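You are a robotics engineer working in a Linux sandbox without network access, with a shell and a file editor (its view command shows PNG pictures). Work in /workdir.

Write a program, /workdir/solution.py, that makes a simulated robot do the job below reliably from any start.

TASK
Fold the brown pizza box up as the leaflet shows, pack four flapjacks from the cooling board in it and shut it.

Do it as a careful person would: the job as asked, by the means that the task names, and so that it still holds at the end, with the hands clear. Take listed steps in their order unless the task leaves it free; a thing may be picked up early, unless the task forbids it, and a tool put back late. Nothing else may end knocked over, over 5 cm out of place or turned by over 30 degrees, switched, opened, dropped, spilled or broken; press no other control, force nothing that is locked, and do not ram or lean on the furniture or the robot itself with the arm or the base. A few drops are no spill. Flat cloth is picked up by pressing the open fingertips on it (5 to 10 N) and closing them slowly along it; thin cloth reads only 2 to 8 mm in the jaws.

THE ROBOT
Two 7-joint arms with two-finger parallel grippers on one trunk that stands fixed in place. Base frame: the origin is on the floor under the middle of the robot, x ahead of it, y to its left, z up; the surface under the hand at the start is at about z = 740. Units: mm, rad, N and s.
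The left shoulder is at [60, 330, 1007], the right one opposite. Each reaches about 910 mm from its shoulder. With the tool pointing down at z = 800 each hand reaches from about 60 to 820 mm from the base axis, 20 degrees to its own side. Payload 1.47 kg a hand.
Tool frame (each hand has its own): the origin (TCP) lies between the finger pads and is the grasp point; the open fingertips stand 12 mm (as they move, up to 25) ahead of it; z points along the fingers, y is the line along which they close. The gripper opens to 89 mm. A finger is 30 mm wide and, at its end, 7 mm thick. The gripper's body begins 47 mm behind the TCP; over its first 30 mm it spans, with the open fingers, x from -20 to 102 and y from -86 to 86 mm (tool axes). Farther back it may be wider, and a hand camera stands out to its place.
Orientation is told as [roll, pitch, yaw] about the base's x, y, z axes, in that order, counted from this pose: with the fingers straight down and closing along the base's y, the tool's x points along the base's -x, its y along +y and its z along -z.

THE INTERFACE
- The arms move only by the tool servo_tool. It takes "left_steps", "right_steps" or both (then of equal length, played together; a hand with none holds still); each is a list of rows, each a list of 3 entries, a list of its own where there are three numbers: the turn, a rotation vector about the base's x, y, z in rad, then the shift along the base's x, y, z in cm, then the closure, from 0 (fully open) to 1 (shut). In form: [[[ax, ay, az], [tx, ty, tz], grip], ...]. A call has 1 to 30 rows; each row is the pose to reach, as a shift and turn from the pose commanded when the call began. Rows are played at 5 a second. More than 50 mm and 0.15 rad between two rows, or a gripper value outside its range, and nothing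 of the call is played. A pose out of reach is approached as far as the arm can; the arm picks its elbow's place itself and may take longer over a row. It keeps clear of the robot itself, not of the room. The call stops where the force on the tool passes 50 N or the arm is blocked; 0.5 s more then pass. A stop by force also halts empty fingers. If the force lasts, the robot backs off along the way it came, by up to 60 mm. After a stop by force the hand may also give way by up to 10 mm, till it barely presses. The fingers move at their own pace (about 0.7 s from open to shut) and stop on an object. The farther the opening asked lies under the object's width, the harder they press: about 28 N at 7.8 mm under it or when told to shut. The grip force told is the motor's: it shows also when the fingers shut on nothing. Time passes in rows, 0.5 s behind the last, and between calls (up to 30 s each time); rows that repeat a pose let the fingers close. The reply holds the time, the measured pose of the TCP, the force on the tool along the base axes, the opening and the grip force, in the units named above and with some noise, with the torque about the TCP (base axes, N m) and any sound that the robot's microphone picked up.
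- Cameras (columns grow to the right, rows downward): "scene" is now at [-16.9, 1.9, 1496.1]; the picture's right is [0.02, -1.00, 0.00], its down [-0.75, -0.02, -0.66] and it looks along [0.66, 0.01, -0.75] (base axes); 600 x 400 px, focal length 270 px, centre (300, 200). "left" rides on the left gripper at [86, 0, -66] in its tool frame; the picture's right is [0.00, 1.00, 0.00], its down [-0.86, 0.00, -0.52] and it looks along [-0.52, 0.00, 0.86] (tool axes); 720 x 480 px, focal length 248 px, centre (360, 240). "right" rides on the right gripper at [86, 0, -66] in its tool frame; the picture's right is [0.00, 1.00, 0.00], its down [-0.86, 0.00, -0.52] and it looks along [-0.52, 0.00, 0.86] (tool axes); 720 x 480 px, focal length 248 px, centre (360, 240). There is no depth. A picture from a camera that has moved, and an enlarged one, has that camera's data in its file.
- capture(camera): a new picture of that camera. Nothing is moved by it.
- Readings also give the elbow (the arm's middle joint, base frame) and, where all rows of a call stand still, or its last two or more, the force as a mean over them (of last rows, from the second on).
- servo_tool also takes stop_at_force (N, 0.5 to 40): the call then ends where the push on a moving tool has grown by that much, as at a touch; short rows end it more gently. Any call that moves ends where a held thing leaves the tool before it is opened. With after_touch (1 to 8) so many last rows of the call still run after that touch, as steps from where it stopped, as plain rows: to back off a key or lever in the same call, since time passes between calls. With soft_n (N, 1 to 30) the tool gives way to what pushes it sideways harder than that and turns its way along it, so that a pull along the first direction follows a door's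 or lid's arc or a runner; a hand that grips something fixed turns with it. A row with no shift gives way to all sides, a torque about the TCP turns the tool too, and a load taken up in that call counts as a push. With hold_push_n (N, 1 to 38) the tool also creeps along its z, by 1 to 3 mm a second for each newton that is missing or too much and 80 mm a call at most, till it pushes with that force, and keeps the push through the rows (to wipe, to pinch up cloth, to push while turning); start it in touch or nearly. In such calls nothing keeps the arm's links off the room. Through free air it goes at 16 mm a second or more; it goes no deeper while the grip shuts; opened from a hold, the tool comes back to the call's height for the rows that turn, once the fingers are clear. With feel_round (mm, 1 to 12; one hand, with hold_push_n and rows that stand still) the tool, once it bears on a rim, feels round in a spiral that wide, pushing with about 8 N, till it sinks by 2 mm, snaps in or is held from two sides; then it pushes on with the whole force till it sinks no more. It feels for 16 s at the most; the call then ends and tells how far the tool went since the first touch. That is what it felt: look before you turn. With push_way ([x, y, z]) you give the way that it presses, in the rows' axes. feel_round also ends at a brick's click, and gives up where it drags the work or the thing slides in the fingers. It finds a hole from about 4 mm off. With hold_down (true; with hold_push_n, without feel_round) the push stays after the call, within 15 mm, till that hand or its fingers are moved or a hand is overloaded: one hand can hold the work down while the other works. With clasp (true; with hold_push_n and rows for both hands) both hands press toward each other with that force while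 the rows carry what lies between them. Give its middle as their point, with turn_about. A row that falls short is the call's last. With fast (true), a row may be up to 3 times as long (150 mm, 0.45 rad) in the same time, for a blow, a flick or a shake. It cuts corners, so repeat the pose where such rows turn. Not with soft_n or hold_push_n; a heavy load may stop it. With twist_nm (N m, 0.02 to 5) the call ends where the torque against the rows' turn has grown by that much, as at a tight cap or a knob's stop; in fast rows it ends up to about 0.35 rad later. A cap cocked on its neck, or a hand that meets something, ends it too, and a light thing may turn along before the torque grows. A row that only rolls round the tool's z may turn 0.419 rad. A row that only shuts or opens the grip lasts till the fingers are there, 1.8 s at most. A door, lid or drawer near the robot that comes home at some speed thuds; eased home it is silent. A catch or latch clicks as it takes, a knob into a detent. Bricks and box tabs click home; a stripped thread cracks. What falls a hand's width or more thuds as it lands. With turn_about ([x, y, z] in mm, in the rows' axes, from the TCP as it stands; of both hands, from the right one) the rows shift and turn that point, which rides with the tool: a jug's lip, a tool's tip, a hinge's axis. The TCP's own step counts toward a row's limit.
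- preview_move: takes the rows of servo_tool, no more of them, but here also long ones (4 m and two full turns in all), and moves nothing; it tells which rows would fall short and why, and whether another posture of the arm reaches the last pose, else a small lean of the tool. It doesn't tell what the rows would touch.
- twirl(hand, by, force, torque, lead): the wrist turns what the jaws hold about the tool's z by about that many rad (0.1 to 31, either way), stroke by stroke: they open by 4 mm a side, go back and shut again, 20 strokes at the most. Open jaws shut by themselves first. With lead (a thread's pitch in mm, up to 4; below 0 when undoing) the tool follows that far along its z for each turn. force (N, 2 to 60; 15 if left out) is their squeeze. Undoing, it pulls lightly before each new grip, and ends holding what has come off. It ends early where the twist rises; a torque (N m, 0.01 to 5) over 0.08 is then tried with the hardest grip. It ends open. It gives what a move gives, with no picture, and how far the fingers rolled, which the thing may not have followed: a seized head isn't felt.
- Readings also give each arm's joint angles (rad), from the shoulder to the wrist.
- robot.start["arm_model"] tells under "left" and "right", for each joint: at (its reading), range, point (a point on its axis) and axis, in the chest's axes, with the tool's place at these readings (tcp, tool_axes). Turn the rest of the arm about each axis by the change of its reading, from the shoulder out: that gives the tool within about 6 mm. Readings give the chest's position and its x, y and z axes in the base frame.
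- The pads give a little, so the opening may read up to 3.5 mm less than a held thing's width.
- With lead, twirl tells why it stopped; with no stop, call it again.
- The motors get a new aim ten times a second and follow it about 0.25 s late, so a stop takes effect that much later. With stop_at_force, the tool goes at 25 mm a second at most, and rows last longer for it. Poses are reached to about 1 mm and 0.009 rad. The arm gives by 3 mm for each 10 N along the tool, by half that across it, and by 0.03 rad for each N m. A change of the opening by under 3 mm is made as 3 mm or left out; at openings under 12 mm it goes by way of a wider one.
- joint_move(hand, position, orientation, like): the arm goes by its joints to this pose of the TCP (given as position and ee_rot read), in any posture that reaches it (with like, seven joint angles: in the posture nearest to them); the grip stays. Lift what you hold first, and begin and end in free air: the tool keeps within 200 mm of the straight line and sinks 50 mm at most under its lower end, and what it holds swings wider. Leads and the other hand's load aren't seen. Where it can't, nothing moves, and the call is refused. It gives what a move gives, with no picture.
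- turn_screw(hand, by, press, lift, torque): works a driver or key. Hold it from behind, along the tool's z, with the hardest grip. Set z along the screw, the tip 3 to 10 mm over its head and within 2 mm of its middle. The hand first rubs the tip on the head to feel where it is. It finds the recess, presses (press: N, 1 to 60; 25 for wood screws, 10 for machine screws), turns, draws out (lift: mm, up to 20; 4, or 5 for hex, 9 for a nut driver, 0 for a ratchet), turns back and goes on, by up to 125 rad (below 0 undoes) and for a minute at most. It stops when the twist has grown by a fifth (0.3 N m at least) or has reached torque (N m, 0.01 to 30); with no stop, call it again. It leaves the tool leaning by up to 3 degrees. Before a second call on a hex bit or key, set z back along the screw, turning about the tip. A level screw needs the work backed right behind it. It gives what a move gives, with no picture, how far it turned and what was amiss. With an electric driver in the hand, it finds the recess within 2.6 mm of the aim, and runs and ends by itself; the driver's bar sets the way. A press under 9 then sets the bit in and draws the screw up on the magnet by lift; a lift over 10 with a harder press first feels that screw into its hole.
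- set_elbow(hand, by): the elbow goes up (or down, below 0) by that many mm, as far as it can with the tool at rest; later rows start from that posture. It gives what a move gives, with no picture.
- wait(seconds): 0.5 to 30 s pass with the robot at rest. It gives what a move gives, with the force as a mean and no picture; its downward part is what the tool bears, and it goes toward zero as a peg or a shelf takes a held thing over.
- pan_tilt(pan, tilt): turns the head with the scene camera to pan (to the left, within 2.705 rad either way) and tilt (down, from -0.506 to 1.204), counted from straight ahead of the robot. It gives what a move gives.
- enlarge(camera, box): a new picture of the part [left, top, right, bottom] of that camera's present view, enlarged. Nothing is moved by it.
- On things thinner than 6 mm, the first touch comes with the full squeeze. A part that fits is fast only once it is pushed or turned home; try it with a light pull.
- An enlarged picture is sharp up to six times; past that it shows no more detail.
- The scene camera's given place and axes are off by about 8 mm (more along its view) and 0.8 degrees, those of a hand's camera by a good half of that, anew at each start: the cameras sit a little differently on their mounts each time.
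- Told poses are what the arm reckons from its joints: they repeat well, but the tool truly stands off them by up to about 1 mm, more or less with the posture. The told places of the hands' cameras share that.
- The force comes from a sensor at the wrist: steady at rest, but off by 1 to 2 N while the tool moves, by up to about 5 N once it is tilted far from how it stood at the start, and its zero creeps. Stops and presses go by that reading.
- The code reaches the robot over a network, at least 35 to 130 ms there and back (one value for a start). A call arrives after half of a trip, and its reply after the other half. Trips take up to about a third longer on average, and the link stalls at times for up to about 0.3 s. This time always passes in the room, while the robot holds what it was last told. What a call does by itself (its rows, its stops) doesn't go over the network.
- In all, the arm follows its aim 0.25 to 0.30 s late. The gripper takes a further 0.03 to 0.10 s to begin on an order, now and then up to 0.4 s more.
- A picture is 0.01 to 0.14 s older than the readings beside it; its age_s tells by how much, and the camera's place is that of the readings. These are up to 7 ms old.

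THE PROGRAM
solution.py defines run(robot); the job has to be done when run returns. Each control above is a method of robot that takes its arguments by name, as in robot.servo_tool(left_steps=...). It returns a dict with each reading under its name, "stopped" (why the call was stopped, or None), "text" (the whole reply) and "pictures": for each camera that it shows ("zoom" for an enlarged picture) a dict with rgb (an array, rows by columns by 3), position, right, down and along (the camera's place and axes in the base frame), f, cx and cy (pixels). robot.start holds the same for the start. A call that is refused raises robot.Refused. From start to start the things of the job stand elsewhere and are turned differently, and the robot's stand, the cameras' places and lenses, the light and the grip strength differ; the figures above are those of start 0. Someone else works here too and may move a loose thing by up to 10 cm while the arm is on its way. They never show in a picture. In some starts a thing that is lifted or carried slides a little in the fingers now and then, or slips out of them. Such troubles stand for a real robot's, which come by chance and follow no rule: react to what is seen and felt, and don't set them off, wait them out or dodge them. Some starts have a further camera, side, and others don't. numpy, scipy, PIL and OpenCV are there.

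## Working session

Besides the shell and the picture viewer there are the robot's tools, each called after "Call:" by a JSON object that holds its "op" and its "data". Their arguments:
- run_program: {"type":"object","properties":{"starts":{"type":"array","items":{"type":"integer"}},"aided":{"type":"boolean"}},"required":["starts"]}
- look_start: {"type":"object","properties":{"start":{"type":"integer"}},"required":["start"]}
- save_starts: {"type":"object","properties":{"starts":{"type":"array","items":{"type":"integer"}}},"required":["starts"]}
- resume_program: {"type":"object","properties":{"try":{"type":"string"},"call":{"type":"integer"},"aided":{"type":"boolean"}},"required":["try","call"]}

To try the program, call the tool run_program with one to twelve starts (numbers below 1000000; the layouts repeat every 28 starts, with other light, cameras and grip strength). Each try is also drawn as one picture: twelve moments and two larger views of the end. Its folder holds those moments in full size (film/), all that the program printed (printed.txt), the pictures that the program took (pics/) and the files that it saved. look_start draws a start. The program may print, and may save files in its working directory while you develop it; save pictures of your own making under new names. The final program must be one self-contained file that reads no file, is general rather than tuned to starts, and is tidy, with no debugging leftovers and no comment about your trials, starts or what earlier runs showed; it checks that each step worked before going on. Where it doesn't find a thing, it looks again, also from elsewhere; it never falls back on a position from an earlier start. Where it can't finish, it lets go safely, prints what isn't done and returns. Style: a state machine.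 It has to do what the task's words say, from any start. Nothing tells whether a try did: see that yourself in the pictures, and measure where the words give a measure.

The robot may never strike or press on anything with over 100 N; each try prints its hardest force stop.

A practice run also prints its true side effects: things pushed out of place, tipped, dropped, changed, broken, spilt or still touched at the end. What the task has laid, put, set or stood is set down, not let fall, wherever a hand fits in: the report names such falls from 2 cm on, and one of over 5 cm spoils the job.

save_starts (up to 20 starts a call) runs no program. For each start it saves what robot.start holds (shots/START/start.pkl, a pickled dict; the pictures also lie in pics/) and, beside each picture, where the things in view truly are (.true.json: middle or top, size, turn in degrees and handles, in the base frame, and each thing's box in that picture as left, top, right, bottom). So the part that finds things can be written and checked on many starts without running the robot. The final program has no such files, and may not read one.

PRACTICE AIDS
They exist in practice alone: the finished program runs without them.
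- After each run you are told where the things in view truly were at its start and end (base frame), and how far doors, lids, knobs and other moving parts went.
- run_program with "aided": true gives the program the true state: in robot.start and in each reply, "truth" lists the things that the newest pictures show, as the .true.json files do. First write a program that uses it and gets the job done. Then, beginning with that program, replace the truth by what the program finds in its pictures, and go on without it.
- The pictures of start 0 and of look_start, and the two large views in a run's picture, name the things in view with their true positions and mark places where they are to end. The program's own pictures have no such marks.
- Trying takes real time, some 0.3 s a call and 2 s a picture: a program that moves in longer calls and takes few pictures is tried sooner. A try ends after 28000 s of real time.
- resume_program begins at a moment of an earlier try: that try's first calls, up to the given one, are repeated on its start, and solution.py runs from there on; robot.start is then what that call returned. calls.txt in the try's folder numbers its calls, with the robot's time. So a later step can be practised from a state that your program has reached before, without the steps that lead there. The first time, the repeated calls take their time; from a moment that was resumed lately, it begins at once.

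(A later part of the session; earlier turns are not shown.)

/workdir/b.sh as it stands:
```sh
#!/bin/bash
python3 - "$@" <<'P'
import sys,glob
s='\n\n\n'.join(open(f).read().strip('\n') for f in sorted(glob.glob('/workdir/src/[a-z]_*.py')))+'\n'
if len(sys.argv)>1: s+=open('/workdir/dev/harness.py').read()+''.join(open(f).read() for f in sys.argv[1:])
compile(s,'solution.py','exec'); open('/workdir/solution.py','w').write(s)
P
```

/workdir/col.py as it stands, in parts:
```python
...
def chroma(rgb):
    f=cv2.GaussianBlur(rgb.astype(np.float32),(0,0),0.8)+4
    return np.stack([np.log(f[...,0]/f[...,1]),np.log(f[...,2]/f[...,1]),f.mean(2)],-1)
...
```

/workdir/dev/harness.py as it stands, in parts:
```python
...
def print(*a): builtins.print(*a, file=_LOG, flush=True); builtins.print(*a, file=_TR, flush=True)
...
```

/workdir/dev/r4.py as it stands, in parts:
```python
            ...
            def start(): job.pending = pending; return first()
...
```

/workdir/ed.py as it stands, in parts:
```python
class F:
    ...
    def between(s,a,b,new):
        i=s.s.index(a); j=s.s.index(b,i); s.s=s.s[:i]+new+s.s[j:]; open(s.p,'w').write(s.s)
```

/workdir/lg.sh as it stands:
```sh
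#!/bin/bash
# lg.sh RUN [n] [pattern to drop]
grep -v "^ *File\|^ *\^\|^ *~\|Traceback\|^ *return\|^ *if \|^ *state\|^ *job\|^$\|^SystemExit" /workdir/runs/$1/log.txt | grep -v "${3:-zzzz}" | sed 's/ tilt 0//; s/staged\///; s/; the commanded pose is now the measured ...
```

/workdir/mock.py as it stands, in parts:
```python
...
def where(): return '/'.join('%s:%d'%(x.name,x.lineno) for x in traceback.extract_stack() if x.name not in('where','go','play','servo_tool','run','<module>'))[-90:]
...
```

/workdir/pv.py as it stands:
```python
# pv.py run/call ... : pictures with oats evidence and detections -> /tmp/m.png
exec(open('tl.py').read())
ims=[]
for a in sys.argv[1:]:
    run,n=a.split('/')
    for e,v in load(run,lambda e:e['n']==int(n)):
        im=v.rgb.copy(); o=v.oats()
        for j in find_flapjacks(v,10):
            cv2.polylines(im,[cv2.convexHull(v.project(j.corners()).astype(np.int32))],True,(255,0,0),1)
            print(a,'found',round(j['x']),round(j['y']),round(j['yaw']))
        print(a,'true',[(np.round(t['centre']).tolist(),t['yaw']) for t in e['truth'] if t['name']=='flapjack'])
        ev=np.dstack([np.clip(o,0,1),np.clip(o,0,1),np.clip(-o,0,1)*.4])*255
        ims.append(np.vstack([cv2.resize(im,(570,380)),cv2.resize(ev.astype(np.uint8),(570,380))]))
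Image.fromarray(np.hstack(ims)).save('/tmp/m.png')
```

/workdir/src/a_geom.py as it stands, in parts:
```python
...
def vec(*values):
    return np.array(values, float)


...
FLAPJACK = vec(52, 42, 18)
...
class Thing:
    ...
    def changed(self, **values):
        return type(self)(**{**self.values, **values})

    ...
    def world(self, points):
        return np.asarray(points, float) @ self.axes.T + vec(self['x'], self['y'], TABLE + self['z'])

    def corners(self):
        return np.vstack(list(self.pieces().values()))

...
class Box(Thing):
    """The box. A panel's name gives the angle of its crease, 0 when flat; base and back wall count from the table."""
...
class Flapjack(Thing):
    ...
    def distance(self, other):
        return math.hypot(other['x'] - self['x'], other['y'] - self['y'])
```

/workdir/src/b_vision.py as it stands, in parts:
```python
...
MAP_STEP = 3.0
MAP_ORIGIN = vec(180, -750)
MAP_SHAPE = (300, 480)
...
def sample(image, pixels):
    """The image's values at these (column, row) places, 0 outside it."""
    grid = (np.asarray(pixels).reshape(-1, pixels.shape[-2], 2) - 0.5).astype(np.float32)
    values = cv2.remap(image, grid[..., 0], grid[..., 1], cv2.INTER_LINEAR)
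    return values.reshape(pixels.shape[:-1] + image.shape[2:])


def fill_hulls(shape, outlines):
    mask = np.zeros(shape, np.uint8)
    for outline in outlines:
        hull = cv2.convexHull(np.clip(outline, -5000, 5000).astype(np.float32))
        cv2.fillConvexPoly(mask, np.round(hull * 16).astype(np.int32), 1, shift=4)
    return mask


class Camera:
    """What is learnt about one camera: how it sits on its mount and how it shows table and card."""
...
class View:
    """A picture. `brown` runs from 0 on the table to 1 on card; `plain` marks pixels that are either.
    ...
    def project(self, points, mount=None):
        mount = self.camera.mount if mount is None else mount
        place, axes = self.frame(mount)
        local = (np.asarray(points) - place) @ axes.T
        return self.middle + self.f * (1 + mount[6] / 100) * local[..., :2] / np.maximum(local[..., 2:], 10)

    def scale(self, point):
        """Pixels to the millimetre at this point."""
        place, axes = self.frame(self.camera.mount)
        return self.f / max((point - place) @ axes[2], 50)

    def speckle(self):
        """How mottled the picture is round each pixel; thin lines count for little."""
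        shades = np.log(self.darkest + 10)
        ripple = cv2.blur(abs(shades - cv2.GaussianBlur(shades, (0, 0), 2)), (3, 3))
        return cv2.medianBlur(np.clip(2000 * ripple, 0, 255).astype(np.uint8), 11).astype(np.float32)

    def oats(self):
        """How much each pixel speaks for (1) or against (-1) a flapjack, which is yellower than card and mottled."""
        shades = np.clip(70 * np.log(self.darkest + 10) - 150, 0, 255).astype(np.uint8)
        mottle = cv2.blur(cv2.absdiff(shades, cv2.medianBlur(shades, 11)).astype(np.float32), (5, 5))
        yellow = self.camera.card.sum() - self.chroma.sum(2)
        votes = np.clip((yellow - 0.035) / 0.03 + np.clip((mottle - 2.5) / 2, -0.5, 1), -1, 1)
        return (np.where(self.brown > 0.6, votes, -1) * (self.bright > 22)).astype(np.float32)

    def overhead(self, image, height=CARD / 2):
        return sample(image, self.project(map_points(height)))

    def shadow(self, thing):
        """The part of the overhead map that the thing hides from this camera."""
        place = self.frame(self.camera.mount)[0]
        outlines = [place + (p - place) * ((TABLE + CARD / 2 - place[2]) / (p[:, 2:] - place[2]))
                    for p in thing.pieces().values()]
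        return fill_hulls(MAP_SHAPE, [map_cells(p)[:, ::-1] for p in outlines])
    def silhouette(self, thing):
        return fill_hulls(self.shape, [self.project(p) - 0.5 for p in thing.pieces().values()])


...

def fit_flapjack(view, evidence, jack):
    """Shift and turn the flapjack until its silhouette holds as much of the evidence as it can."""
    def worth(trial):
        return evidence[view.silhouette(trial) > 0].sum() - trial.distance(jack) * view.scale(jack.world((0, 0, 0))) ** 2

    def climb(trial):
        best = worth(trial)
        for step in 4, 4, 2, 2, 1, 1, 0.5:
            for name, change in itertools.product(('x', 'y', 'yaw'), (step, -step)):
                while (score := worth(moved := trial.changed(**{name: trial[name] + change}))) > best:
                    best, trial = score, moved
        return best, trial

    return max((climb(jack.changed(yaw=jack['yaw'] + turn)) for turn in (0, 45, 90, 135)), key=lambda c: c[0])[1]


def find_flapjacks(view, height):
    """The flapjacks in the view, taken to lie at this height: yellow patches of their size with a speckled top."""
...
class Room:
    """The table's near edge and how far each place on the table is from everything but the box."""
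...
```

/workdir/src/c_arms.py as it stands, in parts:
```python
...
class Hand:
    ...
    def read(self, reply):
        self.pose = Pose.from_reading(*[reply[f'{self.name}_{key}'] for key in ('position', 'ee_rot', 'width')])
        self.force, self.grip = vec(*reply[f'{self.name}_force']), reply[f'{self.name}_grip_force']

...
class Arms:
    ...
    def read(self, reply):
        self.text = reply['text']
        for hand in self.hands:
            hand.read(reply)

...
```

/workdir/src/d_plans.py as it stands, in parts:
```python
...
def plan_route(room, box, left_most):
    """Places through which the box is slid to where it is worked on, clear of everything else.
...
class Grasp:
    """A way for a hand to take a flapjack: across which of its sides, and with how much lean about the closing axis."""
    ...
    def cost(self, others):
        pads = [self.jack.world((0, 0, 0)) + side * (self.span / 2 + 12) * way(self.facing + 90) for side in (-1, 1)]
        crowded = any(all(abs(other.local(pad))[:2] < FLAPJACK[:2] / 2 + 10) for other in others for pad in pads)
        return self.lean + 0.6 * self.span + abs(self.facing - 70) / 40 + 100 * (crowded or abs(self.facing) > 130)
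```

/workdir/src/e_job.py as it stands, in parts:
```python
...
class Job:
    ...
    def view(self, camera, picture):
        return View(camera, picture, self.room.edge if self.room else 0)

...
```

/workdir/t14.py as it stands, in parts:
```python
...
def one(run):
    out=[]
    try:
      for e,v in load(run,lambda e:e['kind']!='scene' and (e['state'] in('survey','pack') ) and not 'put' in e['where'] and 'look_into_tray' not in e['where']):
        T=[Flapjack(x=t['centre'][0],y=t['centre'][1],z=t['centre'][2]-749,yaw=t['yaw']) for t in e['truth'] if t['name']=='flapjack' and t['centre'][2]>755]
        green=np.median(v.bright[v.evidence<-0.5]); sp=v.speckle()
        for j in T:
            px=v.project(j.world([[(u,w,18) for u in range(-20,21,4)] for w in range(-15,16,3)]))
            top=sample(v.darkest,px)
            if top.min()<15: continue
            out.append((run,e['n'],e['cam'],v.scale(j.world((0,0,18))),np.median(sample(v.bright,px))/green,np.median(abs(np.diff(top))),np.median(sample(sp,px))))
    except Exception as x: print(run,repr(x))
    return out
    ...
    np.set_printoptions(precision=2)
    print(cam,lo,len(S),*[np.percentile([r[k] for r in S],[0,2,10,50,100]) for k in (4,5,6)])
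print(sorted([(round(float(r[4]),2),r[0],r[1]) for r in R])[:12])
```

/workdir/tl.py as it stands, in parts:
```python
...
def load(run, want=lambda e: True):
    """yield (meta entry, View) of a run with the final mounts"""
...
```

```bash
cd /workdir; cat > /tmp/e.py <<'E'
exec(open('/workdir/ed.py').read())
f=F('src/b_vision.py')
f.between('def find_flapjacks(view, height):','def covered_floor','''def find_flapjacks(view, height):
    """The flapjacks in the view, taken to lie at this height: yellow patches of their size with a speckled top."""
    evidence, found = view.oats(), []
    tops = (view.speckle() > 30) & (view.bright > 0.8 * np.median(view.bright[view.evidence < -0.5]))
    for _ in range(16):
        patches = cv2.blur(view.overhead(evidence * (tops | (evidence < 0)), height + FLAPJACK[2]), (11, 11))
        if patches.max() < 0.4:
            break
        x, y = MAP_ORIGIN + MAP_STEP * vec(*np.unravel_index(patches.argmax(), MAP_SHAPE))
        seed = Flapjack(x=x, y=y, z=height)
        jack = fit_flapjack(view, evidence, seed)
        inside = view.silhouette(jack)
        top = sample(view.darkest, view.project(jack.world(
            [[(u, v, FLAPJACK[2]) for u in range(-20, 21, 4)] for v in range(-15, 16, 3)])))
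        if top.min() > 15 and np.median(abs(np.diff(top))) > 3 and evidence[inside > 0].mean() > 0.4:
            found.append(jack)
        evidence[cv2.dilate(inside, np.ones((3, 3), np.uint8)) > 0] = -1
    return found


''')
E
cat ed.py; python3 /tmp/e.py; sed -n '/^def find_flapjacks/,/^def covered/p' src/b_vision.py | tail -8; time python3 t11.py $(ls -d runs/070_* | xargs -n1 basename) 2>&1 | cut -c1-1500
```

```text
class F:
    def __init__(s,p): s.p='/workdir/'+p; s.s=open(s.p).read()
    def rep(s,a,b):
        assert s.s.count(a)==1,(s.s.count(a),a)
        s.s=s.s.replace(a,b); open(s.p,'w').write(s.s)
    def between(s,a,b,new):
        i=s.s.index(a); j=s.s.index(b,i); s.s=s.s[:i]+new+s.s[j:]; open(s.p,'w').write(s.s)
            [[(u, v, FLAPJACK[2]) for u in range(-20, 21, 4)] for v in range(-15, 16, 3)])))
        if top.min() > 15 and np.median(abs(np.diff(top))) > 3 and evidence[inside > 0].mean() > 0.4:
            found.append(jack)
        evidence[cv2.dilate(inside, np.ones((3, 3), np.uint8)) > 0] = -1
    return found


def covered_floor(view, box):
scene 0 70 / 78 err [2.  6.  7.2] yaw [ 1.  5. 84.]
hand 0 25 / 44 err [ 3.4 10.1 12.8] yaw [13.  73.8 82. ]
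hand 0.55 28 / 50 err [ 2.1  3.7 11.2] yaw [ 2.5 28.4 89.5]
hand 0.8 24 / 37 err [1.8 2.2 2.7] yaw [1.  3.7 9.5]
hand 1.1 274 / 285 err [ 2.   3.2 14.4] yaw [0.5 1.9 5.5]
hand 1.8 103 / 103 err [2.7 3.6 6.1] yaw [0.5 1.9 6. ]
missed {('070_start18', 375): 2, ('070_start18', 384): 1, ('070_start18', 386): 1, ('070_start18', 405): 1, ('070_start18', 431): 1, ('070_start18', 442): 1, ('070_start18', 453): 1, ('070_start18', 464): 1, ('070_start18', 494): 1, ('070_start18', 508): 1, ('070_start18', 513): 1, ('070_start18', 519): 2, ('070_start18', 525): 2, ('070_start18', 533): 2, ('070_start18', 557): 1, ('070_start18', 562): 1, ('070_start19', 309): 1, ('070_start19', 311): 1, ('070_start24', 263): 1, ('070_start3', 410): 1}
false [('070_start18', 8, 585, 336), ('070_start18', 10, 716, 277), ('070_start18', 21, 712, 285), ('070_start18', 21, 656, 325), ('070_start18', 494, 498, -131), ('070_start7', 10, 686, 213)]
real	0m35.185s
user	1m7.817s
sys	0m1.608s
```

```bash
cd /workdir; cat > t15.py <<'E'
exec(open('tl.py').read())
for a in sys.argv[1:]:
    run,n=a.split('/')
    for e,view in load(run,lambda e:e['n']==int(n)):
        print(a,[(np.round(t['centre']).tolist(),t['yaw']) for t in e['truth'] if t['name']=='flapjack'])
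        height=10
        evidence = view.oats()
        tops = (view.speckle() > 30) & (view.bright > 0.8 * np.median(view.bright[view.evidence < -0.5]))
        for _ in range(16):
            patches = cv2.blur(view.overhead(evidence * (tops | (evidence < 0)), height + FLAPJACK[2]), (11, 11))
            if patches.max() < 0.4: print('   end',patches.max()); break
            x, y = MAP_ORIGIN + MAP_STEP * vec(*np.unravel_index(patches.argmax(), MAP_SHAPE))
            jack = fit_flapjack(view, evidence, Flapjack(x=x, y=y, z=height))
            inside = view.silhouette(jack)
            top = sample(view.darkest, view.project(jack.world([[(u, v, FLAPJACK[2]) for u in range(-20, 21, 4)] for v in range(-15, 16, 3)])))
            print('  ',x,y,'%.2f'%patches.max(),'->',jack['x'],jack['y'],jack['yaw'],'min %.0f diff %.1f ev %.2f'%(top.min(),np.median(abs(np.diff(top))),evidence[inside > 0].mean()))
            evidence[cv2.dilate(inside, np.ones((3, 3), np.uint8)) > 0] = -1
E
python3 t15.py 070_start18/519 070_start18/384 070_start18/375 070_start18/431 070_start19/309 070_start3/410 070_start24/263| cut -c1-200
```

```text
070_start18/519 [([584.0, -21.0, 752.0], -90.0), ([584.0, -80.0, 752.0], -90.0), ([723.0, 301.0, 759.0], -114.0), ([773.0, 277.0, 759.0], -121.0)]
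   726.0 306.0 0.99 -> 745.0 288.0 158.0 min 12 diff 25.2 ev 0.86
   end 0.31247792
070_start18/384 [([773.0, 277.0, 759.0], -121.0), ([723.0, 301.0, 759.0], -114.0), ([590.0, 377.0, 759.0], -117.0), ([669.0, 360.0, 759.0], -124.0)]
   594.0 381.0 0.99 -> 591.5 377.5 61.5 min 8 diff 12.8 ev 0.87
   669.0 360.0 0.98 -> 669.5 360.5 58.0 min 97 diff 11.9 ev 0.93
   726.0 294.0 0.68 -> 733.0 298.0 149.0 min 5 diff 13.5 ev 0.65
   771.0 270.0 0.52 -> 774.0 275.0 61.5 min 124 diff 13.1 ev 0.19
   end 0.2459495
070_start18/375 [([773.0, 277.0, 759.0], -121.0), ([723.0, 301.0, 759.0], -114.0), ([590.0, 377.0, 759.0], -117.0), ([669.0, 360.0, 759.0], -124.0)]
   591.0 381.0 0.82 -> 590.0 376.5 63.0 min 124 diff 13.0 ev 0.77
   426.0 -498.0 0.79 -> 450.0 -518.0 130.5 min 116 diff 0.3 ev 0.85
   396.0 -501.0 0.42 -> 372.0 -536.5 138.0 min 116 diff 0.8 ev 0.37
   end 0.394497
070_start18/431 [([584.0, -21.0, 752.0], -90.0), ([584.0, -80.0, 752.0], -90.0), ([723.0, 301.0, 759.0], -114.0), ([773.0, 277.0, 759.0], -121.0)]
   582.0 -78.0 0.88 -> 591.0 -75.5 24.0 min 28 diff 9.8 ev 0.90
   573.0 -18.0 0.60 -> 602.5 13.0 142.5 min 38 diff 3.1 ev 0.79
   573.0 -18.0 0.55 -> 499.0 14.0 0.0 min 41 diff 0.6 ev 0.75
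   573.0 -18.0 0.55 -> 554.0 10.0 87.5 min 39 diff 5.3 ev 0.36
   end 0.35487303
070_start19/309 [([723.0, 179.0, 759.0], -88.0), ([648.0, 208.0, 759.0], -98.0), ([801.0, 197.0, 759.0], -96.0), ([569.0, 190.0, 759.0], -92.0)]
   648.0 201.0 1.00 -> 650.0 208.0 81.0 min 122 diff 14.6 ev 0.92
   726.0 171.0 1.00 -> 725.5 179.0 93.5 min 123 diff 11.0 ev 0.84
   801.0 189.0 0.99 -> 801.0 197.5 84.0 min 106 diff 18.2 ev 0.91
   end 0.26174358
070_start3/410 [([728.0, 210.0, 759.0], -92.0), ([882.0, 217.0, 759.0], -89.0), ([652.0, 183.0, 759.0], -85.0), ([806.0, 189.0, 759.0], -82.0)]
   882.0 213.0 1.00 -> 883.0 217.5 92.0 min 47 diff 13.4 ev 0.98
   816.0 186.0 0.95 -> 816.5 192.0 -82.0 min 12 diff 6.7 ev 0.67
   end 0.0
070_start24/263 [([830.0, 349.0, 759.0], -75.0), ([763.0, 305.0, 759.0], -68.0), ([615.0, 262.0, 759.0], -71.0), ([682.0, 306.0, 759.0], -78.0)]
   828.0 351.0 1.00 -> 829.0 347.5 104.5 min 65 diff 14.3 ev 0.93
   762.0 306.0 1.00 -> 765.0 303.0 111.0 min 89 diff 9.8 ev 0.84
   684.0 303.0 0.99 -> 683.5 304.0 100.0 min 88 diff 10.7 ev 0.87
   end 0.0
```

```bash
cd /workdir; cat > /tmp/e.py <<'E'
exec(open('/workdir/ed.py').read())
f=F('src/b_vision.py')
f.between('    def oats(self):','    def overhead','''    def oats(self):
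        """How much each pixel speaks for (1) or against (-1) a flapjack, and for or against its top.

        A flapjack is yellower than card and mottled; its top is bright as well.
        """
        shades = np.clip(70 * np.log(self.darkest + 10) - 150, 0, 255).astype(np.uint8)
        mottle = cv2.blur(cv2.absdiff(shades, cv2.medianBlur(shades, 11)).astype(np.float32), (5, 5))
        yellow = self.camera.card.sum() - self.chroma.sum(2)
        lit = np.clip((self.bright / np.median(self.bright[self.evidence < -0.5]) - 0.75) / 0.1, -1, 1)
        speckle = np.minimum((self.speckle() - 45) / 15, lit)
        votes = np.maximum(np.maximum(yellow - 0.035, -0.06) / 0.03 + np.clip((mottle - 2.5) / 2, -0.5, 1), speckle)
        votes = np.where(self.brown > 0.6, np.clip(votes, -1, 1), -1)
        seen = self.bright > 22
        return (votes * seen).astype(np.float32), (np.minimum(votes, np.maximum(lit + np.minimum(speckle, 0), -1)) * seen).astype(np.float32)

''')
f.between('def fit_flapjack(','def covered_floor','''def fit_flapjack(view, body, top, jack):
    """Shift and turn the flapjack until its silhouette and its top hold as much of their evidence as they can."""
    def worth(trial):
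        pixels = view.project(trial.corners()) - 0.5
        covered = body[fill_hulls(view.shape, [pixels]) > 0].sum() + top[fill_hulls(view.shape, [pixels[4:]]) > 0].sum()
        return covered - trial.distance(jack) * view.scale(jack.world((0, 0, 0))) ** 2

    def climb(trial):
        best = worth(trial)
        for step in 4, 4, 2, 2, 1, 1, 0.5:
            for name, change in itertools.product(('x', 'y', 'yaw'), (step, -step)):
                while (score := worth(moved := trial.changed(**{name: trial[name] + change}))) > best:
                    best, trial = score, moved
        return best, trial

    return max((climb(jack.changed(yaw=jack['yaw'] + turn)) for turn in (0, 45, 90, 135)), key=lambda c: c[0])[1]


def find_flapjacks(view, height):
    """The flapjacks in the view, taken to lie at this height."""
    (body, top), found = view.oats(), []
    for _ in range(12):
        patches = cv2.blur(view.overhead(top, height + FLAPJACK[2]), (11, 11))
        if patches.max() < 0.4:
            break
        x, y = MAP_ORIGIN + MAP_STEP * vec(*np.unravel_index(patches.argmax(), MAP_SHAPE))
        seed = Flapjack(x=x, y=y, z=height)
        jack = fit_flapjack(view, body, top, seed)
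        face = view.project(jack.world([[(u, v, FLAPJACK[2]) for u in range(-20, 21, 4)] for v in range(-15, 16, 3)]))
        shades, inside = sample(view.darkest, face), cv2.dilate(view.silhouette(jack), np.ones((3, 3), np.uint8)) > 0
        if shades.min() > 15 and np.median(abs(np.diff(shades))) > 3 and sample(top, face).mean() > 0.5:
            found.append(jack)
        body[inside] = top[inside] = -1
    return found


''')
E
python3 /tmp/e.py; sed -i 's/o=v.oats()/o,tp=v.oats()/; s/np.clip(o,0,1),np.clip(o,0,1)/np.clip(o,0,1),np.clip(tp,0,1)/' pv.py; time python3 t11.py $(ls -d runs/070_* | xargs -n1 basename) 2>&1 | cut -c1-1500;  python3 pv.py 070_start18/375 070_start18/384 070_start18/519 | grep found
```

```text
scene 0 78 / 78 err [ 2.5  5.9 13.9] yaw [ 4.  14.4 90. ]
hand 0 26 / 44 err [ 7.6 11.2 13. ] yaw [58.  84.2 90. ]
hand 0.55 35 / 50 err [ 4.3  8.7 11. ] yaw [ 7.  84.6 88.5]
hand 0.8 24 / 37 err [2.  3.5 3.6] yaw [2.  6.2 7.5]
hand 1.1 284 / 285 err [1.8 2.8 6.7] yaw [0.5 1.5 5. ]
hand 1.8 103 / 103 err [2.  2.7 4.3] yaw [0.5 1.4 2.5]
missed {('070_start18', 375): 2, ('070_start18', 431): 1, ('070_start18', 442): 1, ('070_start18', 453): 1, ('070_start18', 464): 1, ('070_start18', 494): 1, ('070_start18', 508): 1, ('070_start18', 533): 2, ('070_start18', 557): 1, ('070_start19', 309): 1, ('070_start19', 311): 1, ('070_start24', 263): 1}
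false [('070_start1', 8, 726, 60), ('070_start1', 8, 1099, -171), ('070_start1', 17, 1073, -586), ('070_start1', 289, 1078, -272), ('070_start1', 376, 1072, -268), ('070_start1', 376, 1063, -204), ('070_start1', 486, 1076, -275), ('070_start1', 575, 1078, -273), ('070_start1', 575, 1072, -213), ('070_start12', 8, 433, 420), ('070_start12', 8, 536, 224), ('070_start12', 8, 564, 402), ('070_start12', 10, 588, 321), ('070_start12', 17, 1026, -346), ('070_start12', 17, 1101, -510), ('070_start12', 17, 936, -329), ('070_start12', 17, 954, -265), ('070_start12', 334, 922, -258), ('070_start12', 334, 931, -75), ('070_start12', 334, 954, -138), ('070_start12', 334, 954, -14), ('070_start12', 358, 422, 675), ('070_start12', 360, 354, 698), ('070_start17', 8, 1013, 75), ('070_start17', 8, 978, -47), ('070_start17', 8, 414, 264), ('070_start17', 10, 672, 183), ('070_start17', 17, 991, -203), ('070_start17', 17, 1021, -139), ('070_start17', 17, 1017, -65), ('070_start17', 464, 988, -180), ('070_start17', 464, 1003, -34), ('070_start17', 464, 1018, 37), ('070_start17', 464, 1070, -38), ('070_start17', 464, 977, -115), ('070_start17', 488, 672, 561), ('070_start17', 488, 820, 561), ('070_start17', 488, 846, 468), ('070_start17', 530, 465, -40), ('070_start18', 8, 1106, 240), ('070_start18', 8, 808, 264), ('070_start18', 8, 992, 571), ('070_start18', 8, 655, 260), ('070_start18', 8, 1049, 10), ('070_start18', 10, 419, 450), ('070_start18', 17, 1046, -136), ('070_start18', 286, 1043, 140), (
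070_start18/375 found 1031 -139 0
070_start18/375 found 592 377 61
070_start18/375 found 1039 105 70
070_start18/375 found 408 -560 136
070_start18/384 found 191 359 97
070_start18/384 found 670 360 56
070_start18/384 found 723 301 66
070_start18/384 found 772 277 60
070_start18/519 found 724 302 66
070_start18/519 found 774 278 58
real	1m43.380s
user	3m11.897s
sys	0m2.194s
```

```bash
cd /workdir; sed -i 's/np.median(sample(sp,px))))/np.median(sample(sp,px)),np.median(sample((v.camera.card.sum()-v.chroma.sum(2)).astype(np.float32),px)),np.median(sample(v.brown,px)),np.median(sample((v.chroma[...,0]-v.chroma[...,1]-v.camera.card[0]+v.camera.card[1]).astype(np.float32),px)),v.camera.card[0]-v.camera.card[1]))/; s/for k in (4,5,6)/for k in (7,8,9,10)/' t14.py; python3 t14.py $(ls -d runs/070_* runs/069_* runs/068_* | xargs -n1 basename) 2>&1 | cut -c1-600 | head -6
```

```text
scene 0 119 [0.04 0.04 0.04 0.08 0.11] [0.98 0.99 1.02 1.11 1.18] [0.03 0.03 0.07 0.14 0.24] [0.21 0.21 0.21 0.34 0.49]
hand 0 97 [-0.05 -0.04  0.02  0.08  0.11] [0.49 0.5  0.59 1.07 1.15] [-0.38 -0.37 -0.28  0.13  0.21] [0.19 0.19 0.23 0.31 0.48]
hand 0.55 99 [-0.06 -0.03  0.02  0.09  0.12] [0.6  0.67 0.98 1.09 1.16] [-0.32 -0.24  0.06  0.15  0.22] [0.17 0.17 0.17 0.3  0.48]
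hand 0.8 77 [-0.1  -0.08  0.02  0.09  0.16] [0.48 0.64 1.01 1.1  1.19] [-0.45 -0.34  0.08  0.16  0.24] [0.17 0.17 0.17 0.31 0.49]
hand 1.1 393 [-0.1   0.04  0.08  0.1   0.17] [0.63 0.93 1.09 1.12 1.4 ] [-0.33  0.09  0.13  0.18  0.36] [0.17 0.17 0.17 0.3  0.48]
hand 1.8 169 [0.07 0.07 0.08 0.11 0.13] [0.88 1.09 1.11 1.24 1.38] [0.07 0.15 0.19 0.26 0.38] [0.17 0.17 0.17 0.3  0.42]
```

```bash
cd /workdir; cat > /tmp/e.py <<'E'
exec(open('/workdir/ed.py').read())
f=F('src/b_vision.py')
f.between("        lit = np.clip((self.bright / np.median","    def overhead",'''        lit = np.clip((self.bright / np.median(self.bright[self.evidence < -0.5]) - 0.75) / 0.1, -1, 1)
        speckle = np.clip((self.speckle() - 45) / 15, -1, 1)
        body = np.maximum((yellow - 0.035) / 0.03 + np.clip((mottle - 2.5) / 2, -0.5, 1),
                          np.minimum.reduce([speckle, lit, (yellow + 0.02) / 0.03, (self.brown - 0.8) / 0.1]))
        body = np.where(self.brown > 0.6, np.clip(body, -1, 1), -1)
        top = np.clip(lit + np.minimum(speckle, 0), -1, body)
        return [(votes * (self.bright > 22)).astype(np.float32) for votes in (body, top)]

''')
E
python3 /tmp/e.py; sed -i 's/^print(.false.,.*/print("false",[(r[0][-7:],r[1],r[2][:2],round(r[6]),round(r[7])) for r in R if r[4]<0 and (r[2]=="pack" or r[3]=="scene")])/' t11.py; time python3 t11.py $(ls -d runs/070_* | xargs -n1 basename) 2>&1 | cut -c1-1500
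```

```text
scene 0 78 / 78 err [2.1 4.4 6.4] yaw [ 1.5  6.  89. ]
hand 0 31 / 44 err [5.4 7.4 9. ] yaw [ 9.  69.5 82. ]
hand 0.55 39 / 50 err [ 2.   5.1 10. ] yaw [ 4.  11.8 88.5]
hand 0.8 27 / 37 err [1.6 2.3 3.2] yaw [1.  4.  6.5]
hand 1.1 284 / 285 err [2.  3.  9.8] yaw [0.5 1.  2.5]
hand 1.8 103 / 103 err [2.8 4.  4.7] yaw [0.5 1.  2. ]
missed {('070_start18', 375): 1, ('070_start18', 431): 1, ('070_start18', 442): 1, ('070_start18', 453): 1, ('070_start18', 508): 1, ('070_start18', 533): 2, ('070_start18', 557): 1, ('070_start19', 309): 1, ('070_start19', 311): 1, ('070_start24', 263): 1}
false [('start18', 431, 'pa', 502, -155)]
real	0m58.663s
user	1m52.768s
sys	0m1.661s
```

```bash
cd /workdir; awk '$1>=287 && $1<=312' runs/070_start18/trace.txt | cut -c1-120; cat > /tmp/g.py <<'E'
exec(open('/workdir/tl.py').read())
class A: pass
h=Hand(None,'left',1)
J=[Flapjack(x=x,y=y,z=10,yaw=a) for x,y,a in((773,277,-121),(723,301,-114),(669,360,-124))]
for j in J[:2]:
    for q in range(4):
        g=Grasp(h,j,q); print(j['x'],q,round(g.facing),g.span,g.lean,g.cost([o for o in J if o is not j]) if g.lean<99 else None)
E
python3 /tmp/g.py
```

```text
  287 t=518 pack/pick/approach L* [-250.1 -331.9  100.2] w58.1 g0 F [-0.  -0.7  0.3] R  [185.  421.9 297.1] w88.7 g0 F [
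  288 t=518 pack/pick/approach L* [-249.9 -331.3  100.2] w58.1 g0 F [-0.  -0.3 -0.1] R  [184.8 421.6 297.1] w88.7 g0 F [
  290 t=520 pack/pick/approach L* [-249.7 -329.5   49. ] w58.1 g0 F [ 0.1 -0.1 -0.1] R  [184.9 421.7 297.1] w88.7 g0 F [
  292 t=522 pack/pick/approach L* [-222.1 -324.8   96.7] w58.1 g0 F [-0.3 -0.4  0.1] R  [184.9 421.6 297.1] w88.7 g0 F [
  293 t=523 pack/pick/approach L* [-222.1 -324.9   96. ] w58.1 g0 F [-0.1 -0.4  0.1] R  [184.9 421.7 297.1] w88.7 g0 F [
  295 t=524 pack/pick/approach L* [-221.  -323.6   45.2] w58.1 g0 F [-0.2 -0.3  0.2] R  [184.9 421.7 297.1] w88.7 g0 F [
  297 t=527 pack/pick/approach L* [-221.4 -324.5   29.4] w58.1 g0 F [-0.1 -0.5  0.9] R  [185.  421.8 297.1] w88.7 g0 F [
  298 t=528 pack/pick/approach L* [-221.6 -324.8   59.8] w58.1 g0 F [-0.5 -0.6 -0.4] R  [184.9 421.8 297.1] w88.7 g0 F [
  299 t=530 pack/pick/approach L* [-221.1 -324.8   96. ] w58.1 g0 F [-0.3 -0.4  0.1] R  [184.9 421.8 297.1] w88.7 g0 F [
  300 t=530 pack/pick/approach L* [-221.1 -324.6   95.8] w58.1 g0 F [-0.4 -0.3  0.1] R  [184.9 421.7 297.1] w88.7 g0 F [
  302 t=532 pack/pick/approach L* [-219.7 -324.2   44.9] w58.1 g0 F [-0.1 -0.7  0.3] R  [184.9 421.8 297. ] w88.7 g0 F [
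  304 t=535 pack/pick/approach L* [-220.6 -325.    29.3] w58.1 g0 F [ 0.1 -0.   0.6] R  [184.9 421.7 297.1] w88.7 g0 F [
  305 t=536 pack/pick/approach L* [-221.  -324.7   60.7] w58.1 g0 F [-0.3 -0.2  0.2] R  [184.9 421.8 297.1] w88.7 g0 F [
  306 t=537 pack/pick/approach L* [-221.2 -324.5   97. ] w58.1 g0 F [-0.2 -0.3  0. ] R  [184.9 421.8 297.1] w88.7 g0 F [
  307 t=538 pack/pick/approach L* [-221.1 -324.2   96. ] w58.1 g0 F [-0.2 -0.4  0.1] R  [184.9 421.7 297.1] w88.7 g0 F [
  309 t=539 pack/pick/approach L* [-220.9 -324.4   45.6] w58.1 g0 F [-0.1 -0.5  0.3] R  [185.  421.7 297.1] w88.7 g0 F [
  311 t=542 pack/pick/approach L* [-221.8 -325.    29.1] w58.1 g1 F [-0.  -0.6  1.3] R  [184.9 421.7 297.1] w88.7 g0 F [
  312 t=543 pack/pick/approach L* [-222.2 -325.4   58.8] w58.1 g0 F [-0.3 -0.9  0.3] R  [184.9 421.8 297.1] w88.7 g0 F [
773 0 -121 42.0 inf None
773 1 -31 52.0 2 35.725
773 2 59 42.0 3 128.475
773 3 149 52.0 inf None
723 0 -114 42.0 0 129.8
723 1 -24 52.0 0 33.55
723 2 66 42.0 0 125.3
723 3 156 52.0 0 133.35
```

```bash
cd /workdir; W=330 ./lg.sh 070_start7 70 "leg to\|jacks" | grep -v ":locate" | tail -32; grep -n "latch" runs/070_start7/trace.txt | head -14 | cut -c1-200
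```

```text
#119 check near side 109/86.5
== fold_ears 120 t=176
#132 check far back ear 85/93.5 near back ear 82/92.3
#151 check far front ear 94/86.2 near front ear 84/83.9
== fold_front 152 t=249
#161 raise_front front wall 31/30.0
   ! 165 fold_front/roll_front stopped in row 17 (left hand): the held thing left the tool
   ! 173 fold_front/latch/press heard: click, click
   ! 182 fold_front/hover right hand out of reach, approached as far as the arm can: row 2 (row 2: the arm would meet the other arm; short by 10.0 mm and 0.035 rad)
While rolling the front wall over: the right hand does not get there.
== recover 183 t=315
#194 t=338 recover:review (499 -225 184.2) err (1.3 -1.6 0.2) nbear 92/89
== fold_front: 195 t=341
   ! 221 fold_front/hover right hand out of reach, approached as far as the arm can: row 3 (row 3: the arm would meet the other arm; short by 24.0 mm and 0.105 rad)
While rolling the front wall over: the right hand does not get there.
== recover: 222 t=392
   ! 223 recover/clear_hands/let_go left hand out of reach, approached as far as the arm can: row 1 (row 1: the arm would meet the other arm; short by 13.0 mm and 0.0 rad)
While drawing the left hand back: the left hand does not get there.
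#233 t=413 recover:review (500 -225 184.4) err (1.1 -1.3 0.4) nbear 92/89
== fold_front:: 234 t=416
   ! 248 fold_front/latch right hand out of reach, approached as far as the arm can: row 7 (row 7: the arm would meet the robot's body; short by 7.0 mm and 0.07 rad)
While rolling the front wall over: the right hand does not get there.
== recover:: 249 t=448
   ! 250 recover/clear_hands/let_go right hand out of reach, approached as far as the arm can: row 1 (row 1: the arm would meet the robot's body; short by 15.0 mm and 0.0 rad)
While drawing the right hand back: the right hand does not get there.
#262 t=473 recover:review (500 -224 184.4) err (1.3 -1.3 0.4) nbear 92/89
== fold_front::: 263 t=476
   ! 277 fold_front/latch right hand out of reach, approached as far as the arm can: row 7 (row 7: the arm would meet the robot's body; short by 7.0 mm and 0.07 rad)
While rolling the front wall over: the right hand does not get there.
== recover::: 278 t=507
#279 t=507 end (498 -222 184.4) err (-1.5 -0.3 0.4) iwall 90/93 nbear 92/89
{'near back ear': 89.4, 'near side': 89.3, 'near wing': 0.0, 'back wall': 0.0, 'near front ear': 89.6, 'lid': 0.0, 'front wall': 89.8, 'flap': 0.0, 'wall top': 87.9, 'far wing': 0.0, 'far back ear': 92.4, 'far side': 89.3, 'far front ear': 89.6, 'inner wall': 92.8}
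150:  169 t=289 fold_front/latch/lift_off L  [  0.1 -74.2  19.5] w9.2 g22 F [ 0.1 -0.4 -0.1] R* [ 2.1 35.7 64.8] w55.6 g0 F [ 0.7 -0.   0. ]
151:  170 t=293 staged/fold_front/latch L  [  0.1 -74.2  19.5] w9.2 g21 F [ 0.2 -0.2 -0.2] R* [ 65.7 -73.1  63.3] w0.0 g22 F [ 0.5 -0.   0. ]
152:  171 t=295 fold_front/latch/press L  [  0.1 -74.2  19.4] w9.2 g22 F [-2.   1.2 -1.4] R* [ 65.7 -73.2  54.6] w0.0 g22 F [ 2.5  0.6 10.3]
153:  172 t=297 fold_front/latch/press L  [  0.  -74.2  19.3] w9.2 g21 F [-2.   0.6 -1.1] R* [ 65.9 -73.1  54.1] w0.0 g22 F [ 4.5  0.7 21.4]
154:  173 t=299 fold_front/latch/press L  [ -0.1 -74.2  19.3] w9.5 g22 F [-1.9  0.8 -1.3] R* [ 65.7 -72.9  53.2] w0.0 g22 F [ 6.1  0.5 31.3]
155:   ! 173 fold_front/latch/press heard: click, click
156:  174 t=300 staged/fold_front/latch L* [  0.4 -74.2  19.5] w13.6 g0 F [-0.  -0.1  0. ] R  [ 65.6 -72.7  52.6] w0.0 g22 F [ 5.2  1.1 29.9]
157:  175 t=302 staged/fold_front/latch L* [  0.1 -74.4  18.9] w17.7 g0 F [ 0.2 -0.2  0.1] R  [ 65.6 -72.6  52.5] w0.0 g21 F [ 6.1  0.5 31.4]
158:  176 t=303 staged/fold_front/latch L* [  0.5 -74.5  19.5] w21.6 g0 F [ 0.1 -0.4  0. ] R  [ 65.6 -72.7  52.5] w0.0 g22 F [ 5.9  0.7 31.4]
159:  177 t=305 staged/fold_front/latch L* [  0.3 -73.8  20. ] w25.7 g0 F [-0.1 -0.1  0. ] R  [ 65.5 -72.7  52.4] w0.0 g22 F [ 5.7  0.8 31.2]
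160:  178 t=306 staged/fold_front/latch L* [  0.7 -73.9  19.5] w30.4 g0 F [-0.2 -0.1 -0.3] R  [ 65.5 -72.7  52.4] w0.0 g22 F [ 5.6  0.7 31.2]
161:  179 t=308 fold_front/latch/lift_off L  [ -0.1 -73.9  19.6] w30.4 g0 F [-0.2 -0.2 -0.2] R* [ 65.8 -73.   90.2] w0.0 g22 F [ 0.4  0.5 -0.4]
162:  180 t=311 staged/fold_front/latch L  [ -0.2 -73.9  19.6] w30.4 g0 F [ 0.1 -0.   0. ] R* [ 70.3  60.2 120.1] w88.7 g0 F [ 0.4  0.2 -0.5]
163:  181 t=313 fold_front/latch/lift_off L* [ -0.1 -75.2  87.4] w35.5 g0 F [-0.3  0.  -0.2] R  [ 70.3  60.2 120.1] w88.7 g0 F [ 0.5 -0.  -0.6]
```

```bash
cd /workdir; ls runs/070_start7/film | head -20; cat mock.py | head -40; grep -h "fold_sides.*t=\|hold_down:locate" runs/070_start*/log.txt | grep -c . ; for r in runs/070_start*; do echo -n "$(basename $r) "; grep -m1 "hold_down:locate" $r/log.txt | cut -c1-60; done
```

```text
00_0s.png
01_21s.png
02_48s.png
03_84s.png
04_109s.png
05_136s.png
06_171s.png
07_214s.png
08_273s.png
09_364s.png
10_444s.png
11_507s.png
import subprocess,sys,pickle,json,traceback
subprocess.run(['./b.sh']); exec(open('solution.py').read())
np.set_printoptions(precision=1, suppress=True, linewidth=200)
class Mock:
    class Refused(Exception): pass
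    def __init__(s,start):
        s.start=start; s.t=0; s.P={h:[vec(*start[h+'_position']),FINGERS_DOWN.copy(),88.8] for h in ('left','right')}; s.F={'left':0,'right':0}; s.gap=(1e9,)
    def reply(s,stopped=None):
        r=dict(stopped=stopped,text='click click')
        for h,(p,R,w) in s.P.items():
            r.update({h+'_position':p,h+'_ee_rot':Rotation.from_matrix(R@FINGERS_DOWN).as_euler('xyz'),h+'_width':max(w,9) if h=='left' and any(x.name in('pinch_front','roll_front') for x in traceback.extract_stack()) else w,h+'_force':[0,0,s.F[h]],h+'_grip_force':5})
        return r
    def servo_tool(s,**k):
        tr={}
        for h in s.P:
            rows=k.get(h+'_steps')
            if not rows: continue
            assert len(rows)<=30; p,R,w=s.P[h]; a=np.zeros(3);b=np.eye(3); tr[h]=[]
            for rv,t,g in rows:
                assert np.linalg.norm(vec(*t)*10-a)<50 and np.linalg.norm(to_rotvec(from_rotvec(rv)@b.T))<0.15,(rv,t)
                a,b=vec(*t)*10,from_rotvec(rv); tr[h].append((p+a,b@R,88.8*(1-g)))
                q=Pose.from_reading(p+a,Rotation.from_matrix(b@R@FINGERS_DOWN).as_euler('xyz'),88.8*(1-g)); o=getattr(job.arms,h).overstretch(q)
                if o>3 or abs(q.facing)>131 or q.tip()[2]<733: print('  pose',h,'over %.0f facing %.0f z %.0f'%(o,q.facing,q.tip()[2]),where())
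            s.P[h]=list(tr[h][-1]); s.F[h]=k.get('hold_push_n',0); n=len(rows)
        def pts(p,R,w): return np.array([(0,y*w/2,20) for y in(-1,1)]+[(x,y*(48+38*w/88.8),-60) for x in(-15,15) for y in(-1,0,1)]+[(x,y,z) for x in(-45,45) for y in(-40,40) for z in(-110,-160,-210,-260)]+[(102,y,-70) for y in(-40,40)])@R.T+p
        for i in range(n):
            A,B=[pts(*(tr[h][i] if h in tr else s.P[h])) for h in s.P]; d=np.linalg.norm(A[:,None]-B,axis=2).min()
            if d<45: print('  close %.0f'%d,where()); break
        s.t+=n*0.2+0.7
        if 'stop_at_force' in k and 'approach' in where(): s.P['left'][0]=s.P['left'][0]+UP*14
        return s.reply('changed by' if 'stop_at_force' in k else None)
    def wait(s,seconds): s.t+=seconds; return s.reply()
    def pan_tilt(s,**k): return s.reply()
    def joint_move(s,hand,position,orientation,like): s.P[hand][:2]=vec(*position),Rotation.from_euler('xyz',orientation).as_matrix()@FINGERS_DOWN; return s.reply()
def where(): return '/'.join('%s:%d'%(x.name,x.lineno) for x in traceback.extract_stack() if x.name not in('where','go','play','servo_tool','run','<module>'))[-90:]
for st in map(int,sys.argv[1:]):
    d=pickle.load(open(f'shots/{st}/start.pkl','rb')); T=json.load(open(f'shots/{st}/pics/000_scene.true.json'))['things']
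    m=Mock(d); job=Job(m); t=[x for x in T if x['name']=='brown pizza box'][0]
    J=[Flapjack(x=x['centre'][0],y=x['centre'][1],yaw=x['yaw'],z=10) for x in T if x['name']=='flapjack']; IN=[]
    def survey():
91
070_start1 #65 t=86 hold_down:locate (558 -205 177.5) err (-0.9 -0.5 0.
070_start12 #110 t=119 hold_down:locate (509 -108 179.5) err (-0.1 -1.6 
070_start17 #204 t=216 hold_down:locate (565 -101 177.7) err (1.8 0.0 -1
070_start18 #62 t=72 hold_down:locate (562 -88 179.6) err (0.5 -1.2 -0.4
070_start19 #78 t=90 hold_down:locate (514 -91 180.3) err (-0.5 -1.0 0.3
070_start22 #78 t=91 hold_down:locate (529 -164 179.8) err (-0.0 0.7 -0.
070_start24 #46 t=64 hold_down:locate (515 -86 177.8) err (0.0 0.5 0.8) 
070_start26 #62 t=77 hold_down:locate (509 -182 183.1) err (-0.9 -0.8 0.
070_start3 #46 t=63 hold_down:locate (517 -87 177.6) err (0.4 -1.6 -0.4
070_start5 #78 t=93 hold_down:locate (565 -169 178.9) err (0.9 -1.1 -0.
070_start6 #46 t=67 hold_down:locate (529 -146 182.7) err (-0.6 -0.3 -0
070_start7 #78 t=96 hold_down:locate (500 -238 182.5) err (1.0 -2.5 0.5
```

View /workdir/runs/070_start7/film/08_273s.png

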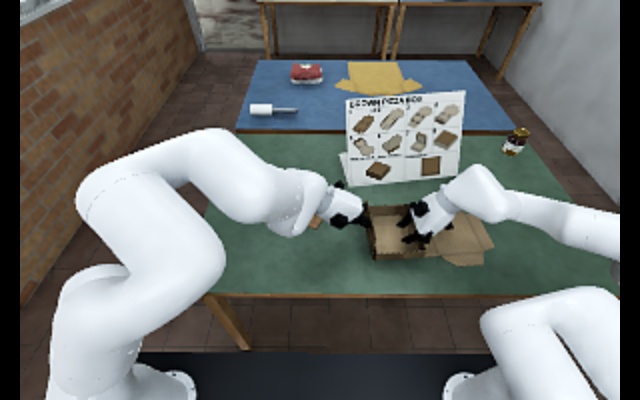

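```bash
cd /workdir; sed -n 40,80p mock.py; ls shots | wc -l; cat > /tmp/pl.py <<'E'
exec(open('/workdir/tl.py').read())
for st in range(28):
    try: d=pickle.load(open(f'/workdir/shots/{st}/start.pkl','rb'))
    except Exception as x: print(st,x); continue
    T=json.load(open(f'/workdir/shots/{st}/pics/000_scene.true.json'))['things']
    t=[x for x in T if x['name']=='brown pizza box'][0]; b=Box(x=t['centre'][0],y=t['centre'][1],yaw=t['yaw'])
    v=View(Camera(1,1),d['pictures']['scene']); room=Room(v,b)
    p=plan_route(room,b,-90)[-1]; J=[x['centre'][:2] for x in T if x['name']=='flapjack']
    print(st,'edge %.0f'%room.edge,'box',round(b['x']),round(b['y']),round(b['yaw']),'place',round(p['x']),round(p['y']),'jacks',[list(map(round,j)) for j in sorted(J)[::3]])
E
python3 /tmp/pl.py
```

```text
    def survey():
        job.arms.take_posture(); job.box=Box(x=t['centre'][0],y=t['centre'][1],yaw=t['yaw']); job.room=Room(View(job.head,d['pictures']['scene']),job.box); job.pending=State.SIDES; return State.ALIGN
    job.survey=survey; job.see=lambda h:None; job.locate=lambda *h,**k:[None for _ in h]; fit_folds=lambda v,b,*a,**k:b; job.review=lambda:None
    job.overview=lambda:None; fit=lambda v,b,*a,**k:(b,[]); job.close_up=lambda *a:None
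    find_flapjacks=lambda v,z:list(J); agree=lambda o:True
    covered_floor=lambda v,b:np.array([(p[0]+u,p[1]+w) for p,s in IN for u in range(-int(s/2)+1,int(s/2),2) for w in range(-int(47-s/2)+1,int(47-s/2),2)]).reshape(-1,2)
    def put(g,spot,_f=job.put):
        r=_f(g,spot); J.remove(min(J,key=g.jack.distance)); IN.append((spot,g.span)); print('  put',spot,g.span,g.lean,round(g.facing)); return r
    job.put=put
    def rec(): raise SystemExit
    job.recover=rec
    try: job.run()
    except SystemExit: pass
    print(st,'t=%.0f'%m.t,job.box['x'],job.box['y'])
28
0 edge 362 box 599 -243 6 place 526 -60 jacks [[485, 264], [717, 285]]
1 edge 460 box 607 -231 143 place 558 -200 jacks [[747, 65], [785, 136]]
2 edge 362 box 482 -66 -179 place 506 -70 jacks [[443, 232], [669, 289]]
3 edge 430 box 539 -63 169 place 508 0 jacks [[652, 183], [882, 217]]
4 edge 374 box 646 -124 140 place 488 -110 jacks [[494, 137], [726, 146]]
5 edge 458 box 623 -276 158 place 556 -170 jacks [[682, 68], [785, 276]]
6 edge 352 box 524 -147 -168 place 488 -140 jacks [[553, 125], [784, 143]]
7 edge 302 box 474 -252 -137 place 505 -230 jacks [[606, 12], [691, 228]]
8 edge 290 box 567 -76 142 place 475 -110 jacks [[521, 289], [707, 151]]
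9 edge 398 box 573 17 -173 place 496 -90 jacks [[565, 321], [775, 223]]
10 edge 376 box 537 -81 156 place 532 -330 jacks [[480, 200], [622, 383]]
11 edge 338 box 484 -180 -138 place 495 -340 jacks [[416, 124], [633, 208]]
12 edge 308 box 549 -170 101 place 505 -120 jacks [[554, 229], [581, 305]]
13 edge 416 box 634 -69 115 place 514 -90 jacks [[522, 172], [581, 396]]
14 edge 316 box 593 -144 -169 place 505 -140 jacks [[473, 121], [572, 331]]
15 edge 304 box 583 -182 177 place 505 -180 jacks [[545, 105], [733, 242]]
16 edge 470 box 630 -126 159 place 568 -90 jacks [[720, 334], [761, 105]]
17 edge 466 box 653 -151 6 place 564 -90 jacks [[612, 266], [843, 240]]
18 edge 464 box 620 19 176 place 562 -90 jacks [[590, 377], [803, 283]]
19 edge 412 box 648 -78 -168 place 510 -90 jacks [[569, 190], [801, 197]]
20 edge 424 box 647 -210 131 place 522 -190 jacks [[574, 85], [686, 288]]
21 edge 416 box 637 -43 139 place 514 -90 jacks [[547, 301], [772, 240]]
22 edge 382 box 529 -339 158 place 508 -140 jacks [[500, 153], [720, 78]]
23 edge 370 box 522 -46 158 place 506 -90 jacks [[457, 196], [682, 255]]
24 edge 418 box 541 -69 168 place 496 -30 jacks [[615, 262], [830, 349]]
25 edge 350 box 577 -100 159 place 514 -90 jacks [[491, 289], [723, 275]]
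26 edge 286 box 531 -179 -139 place 505 -340 jacks [[401, 276], [571, 118]]
27 edge 308 box 561 -110 154 place 505 -90 jacks [[452, 194], [501, 421]]
```

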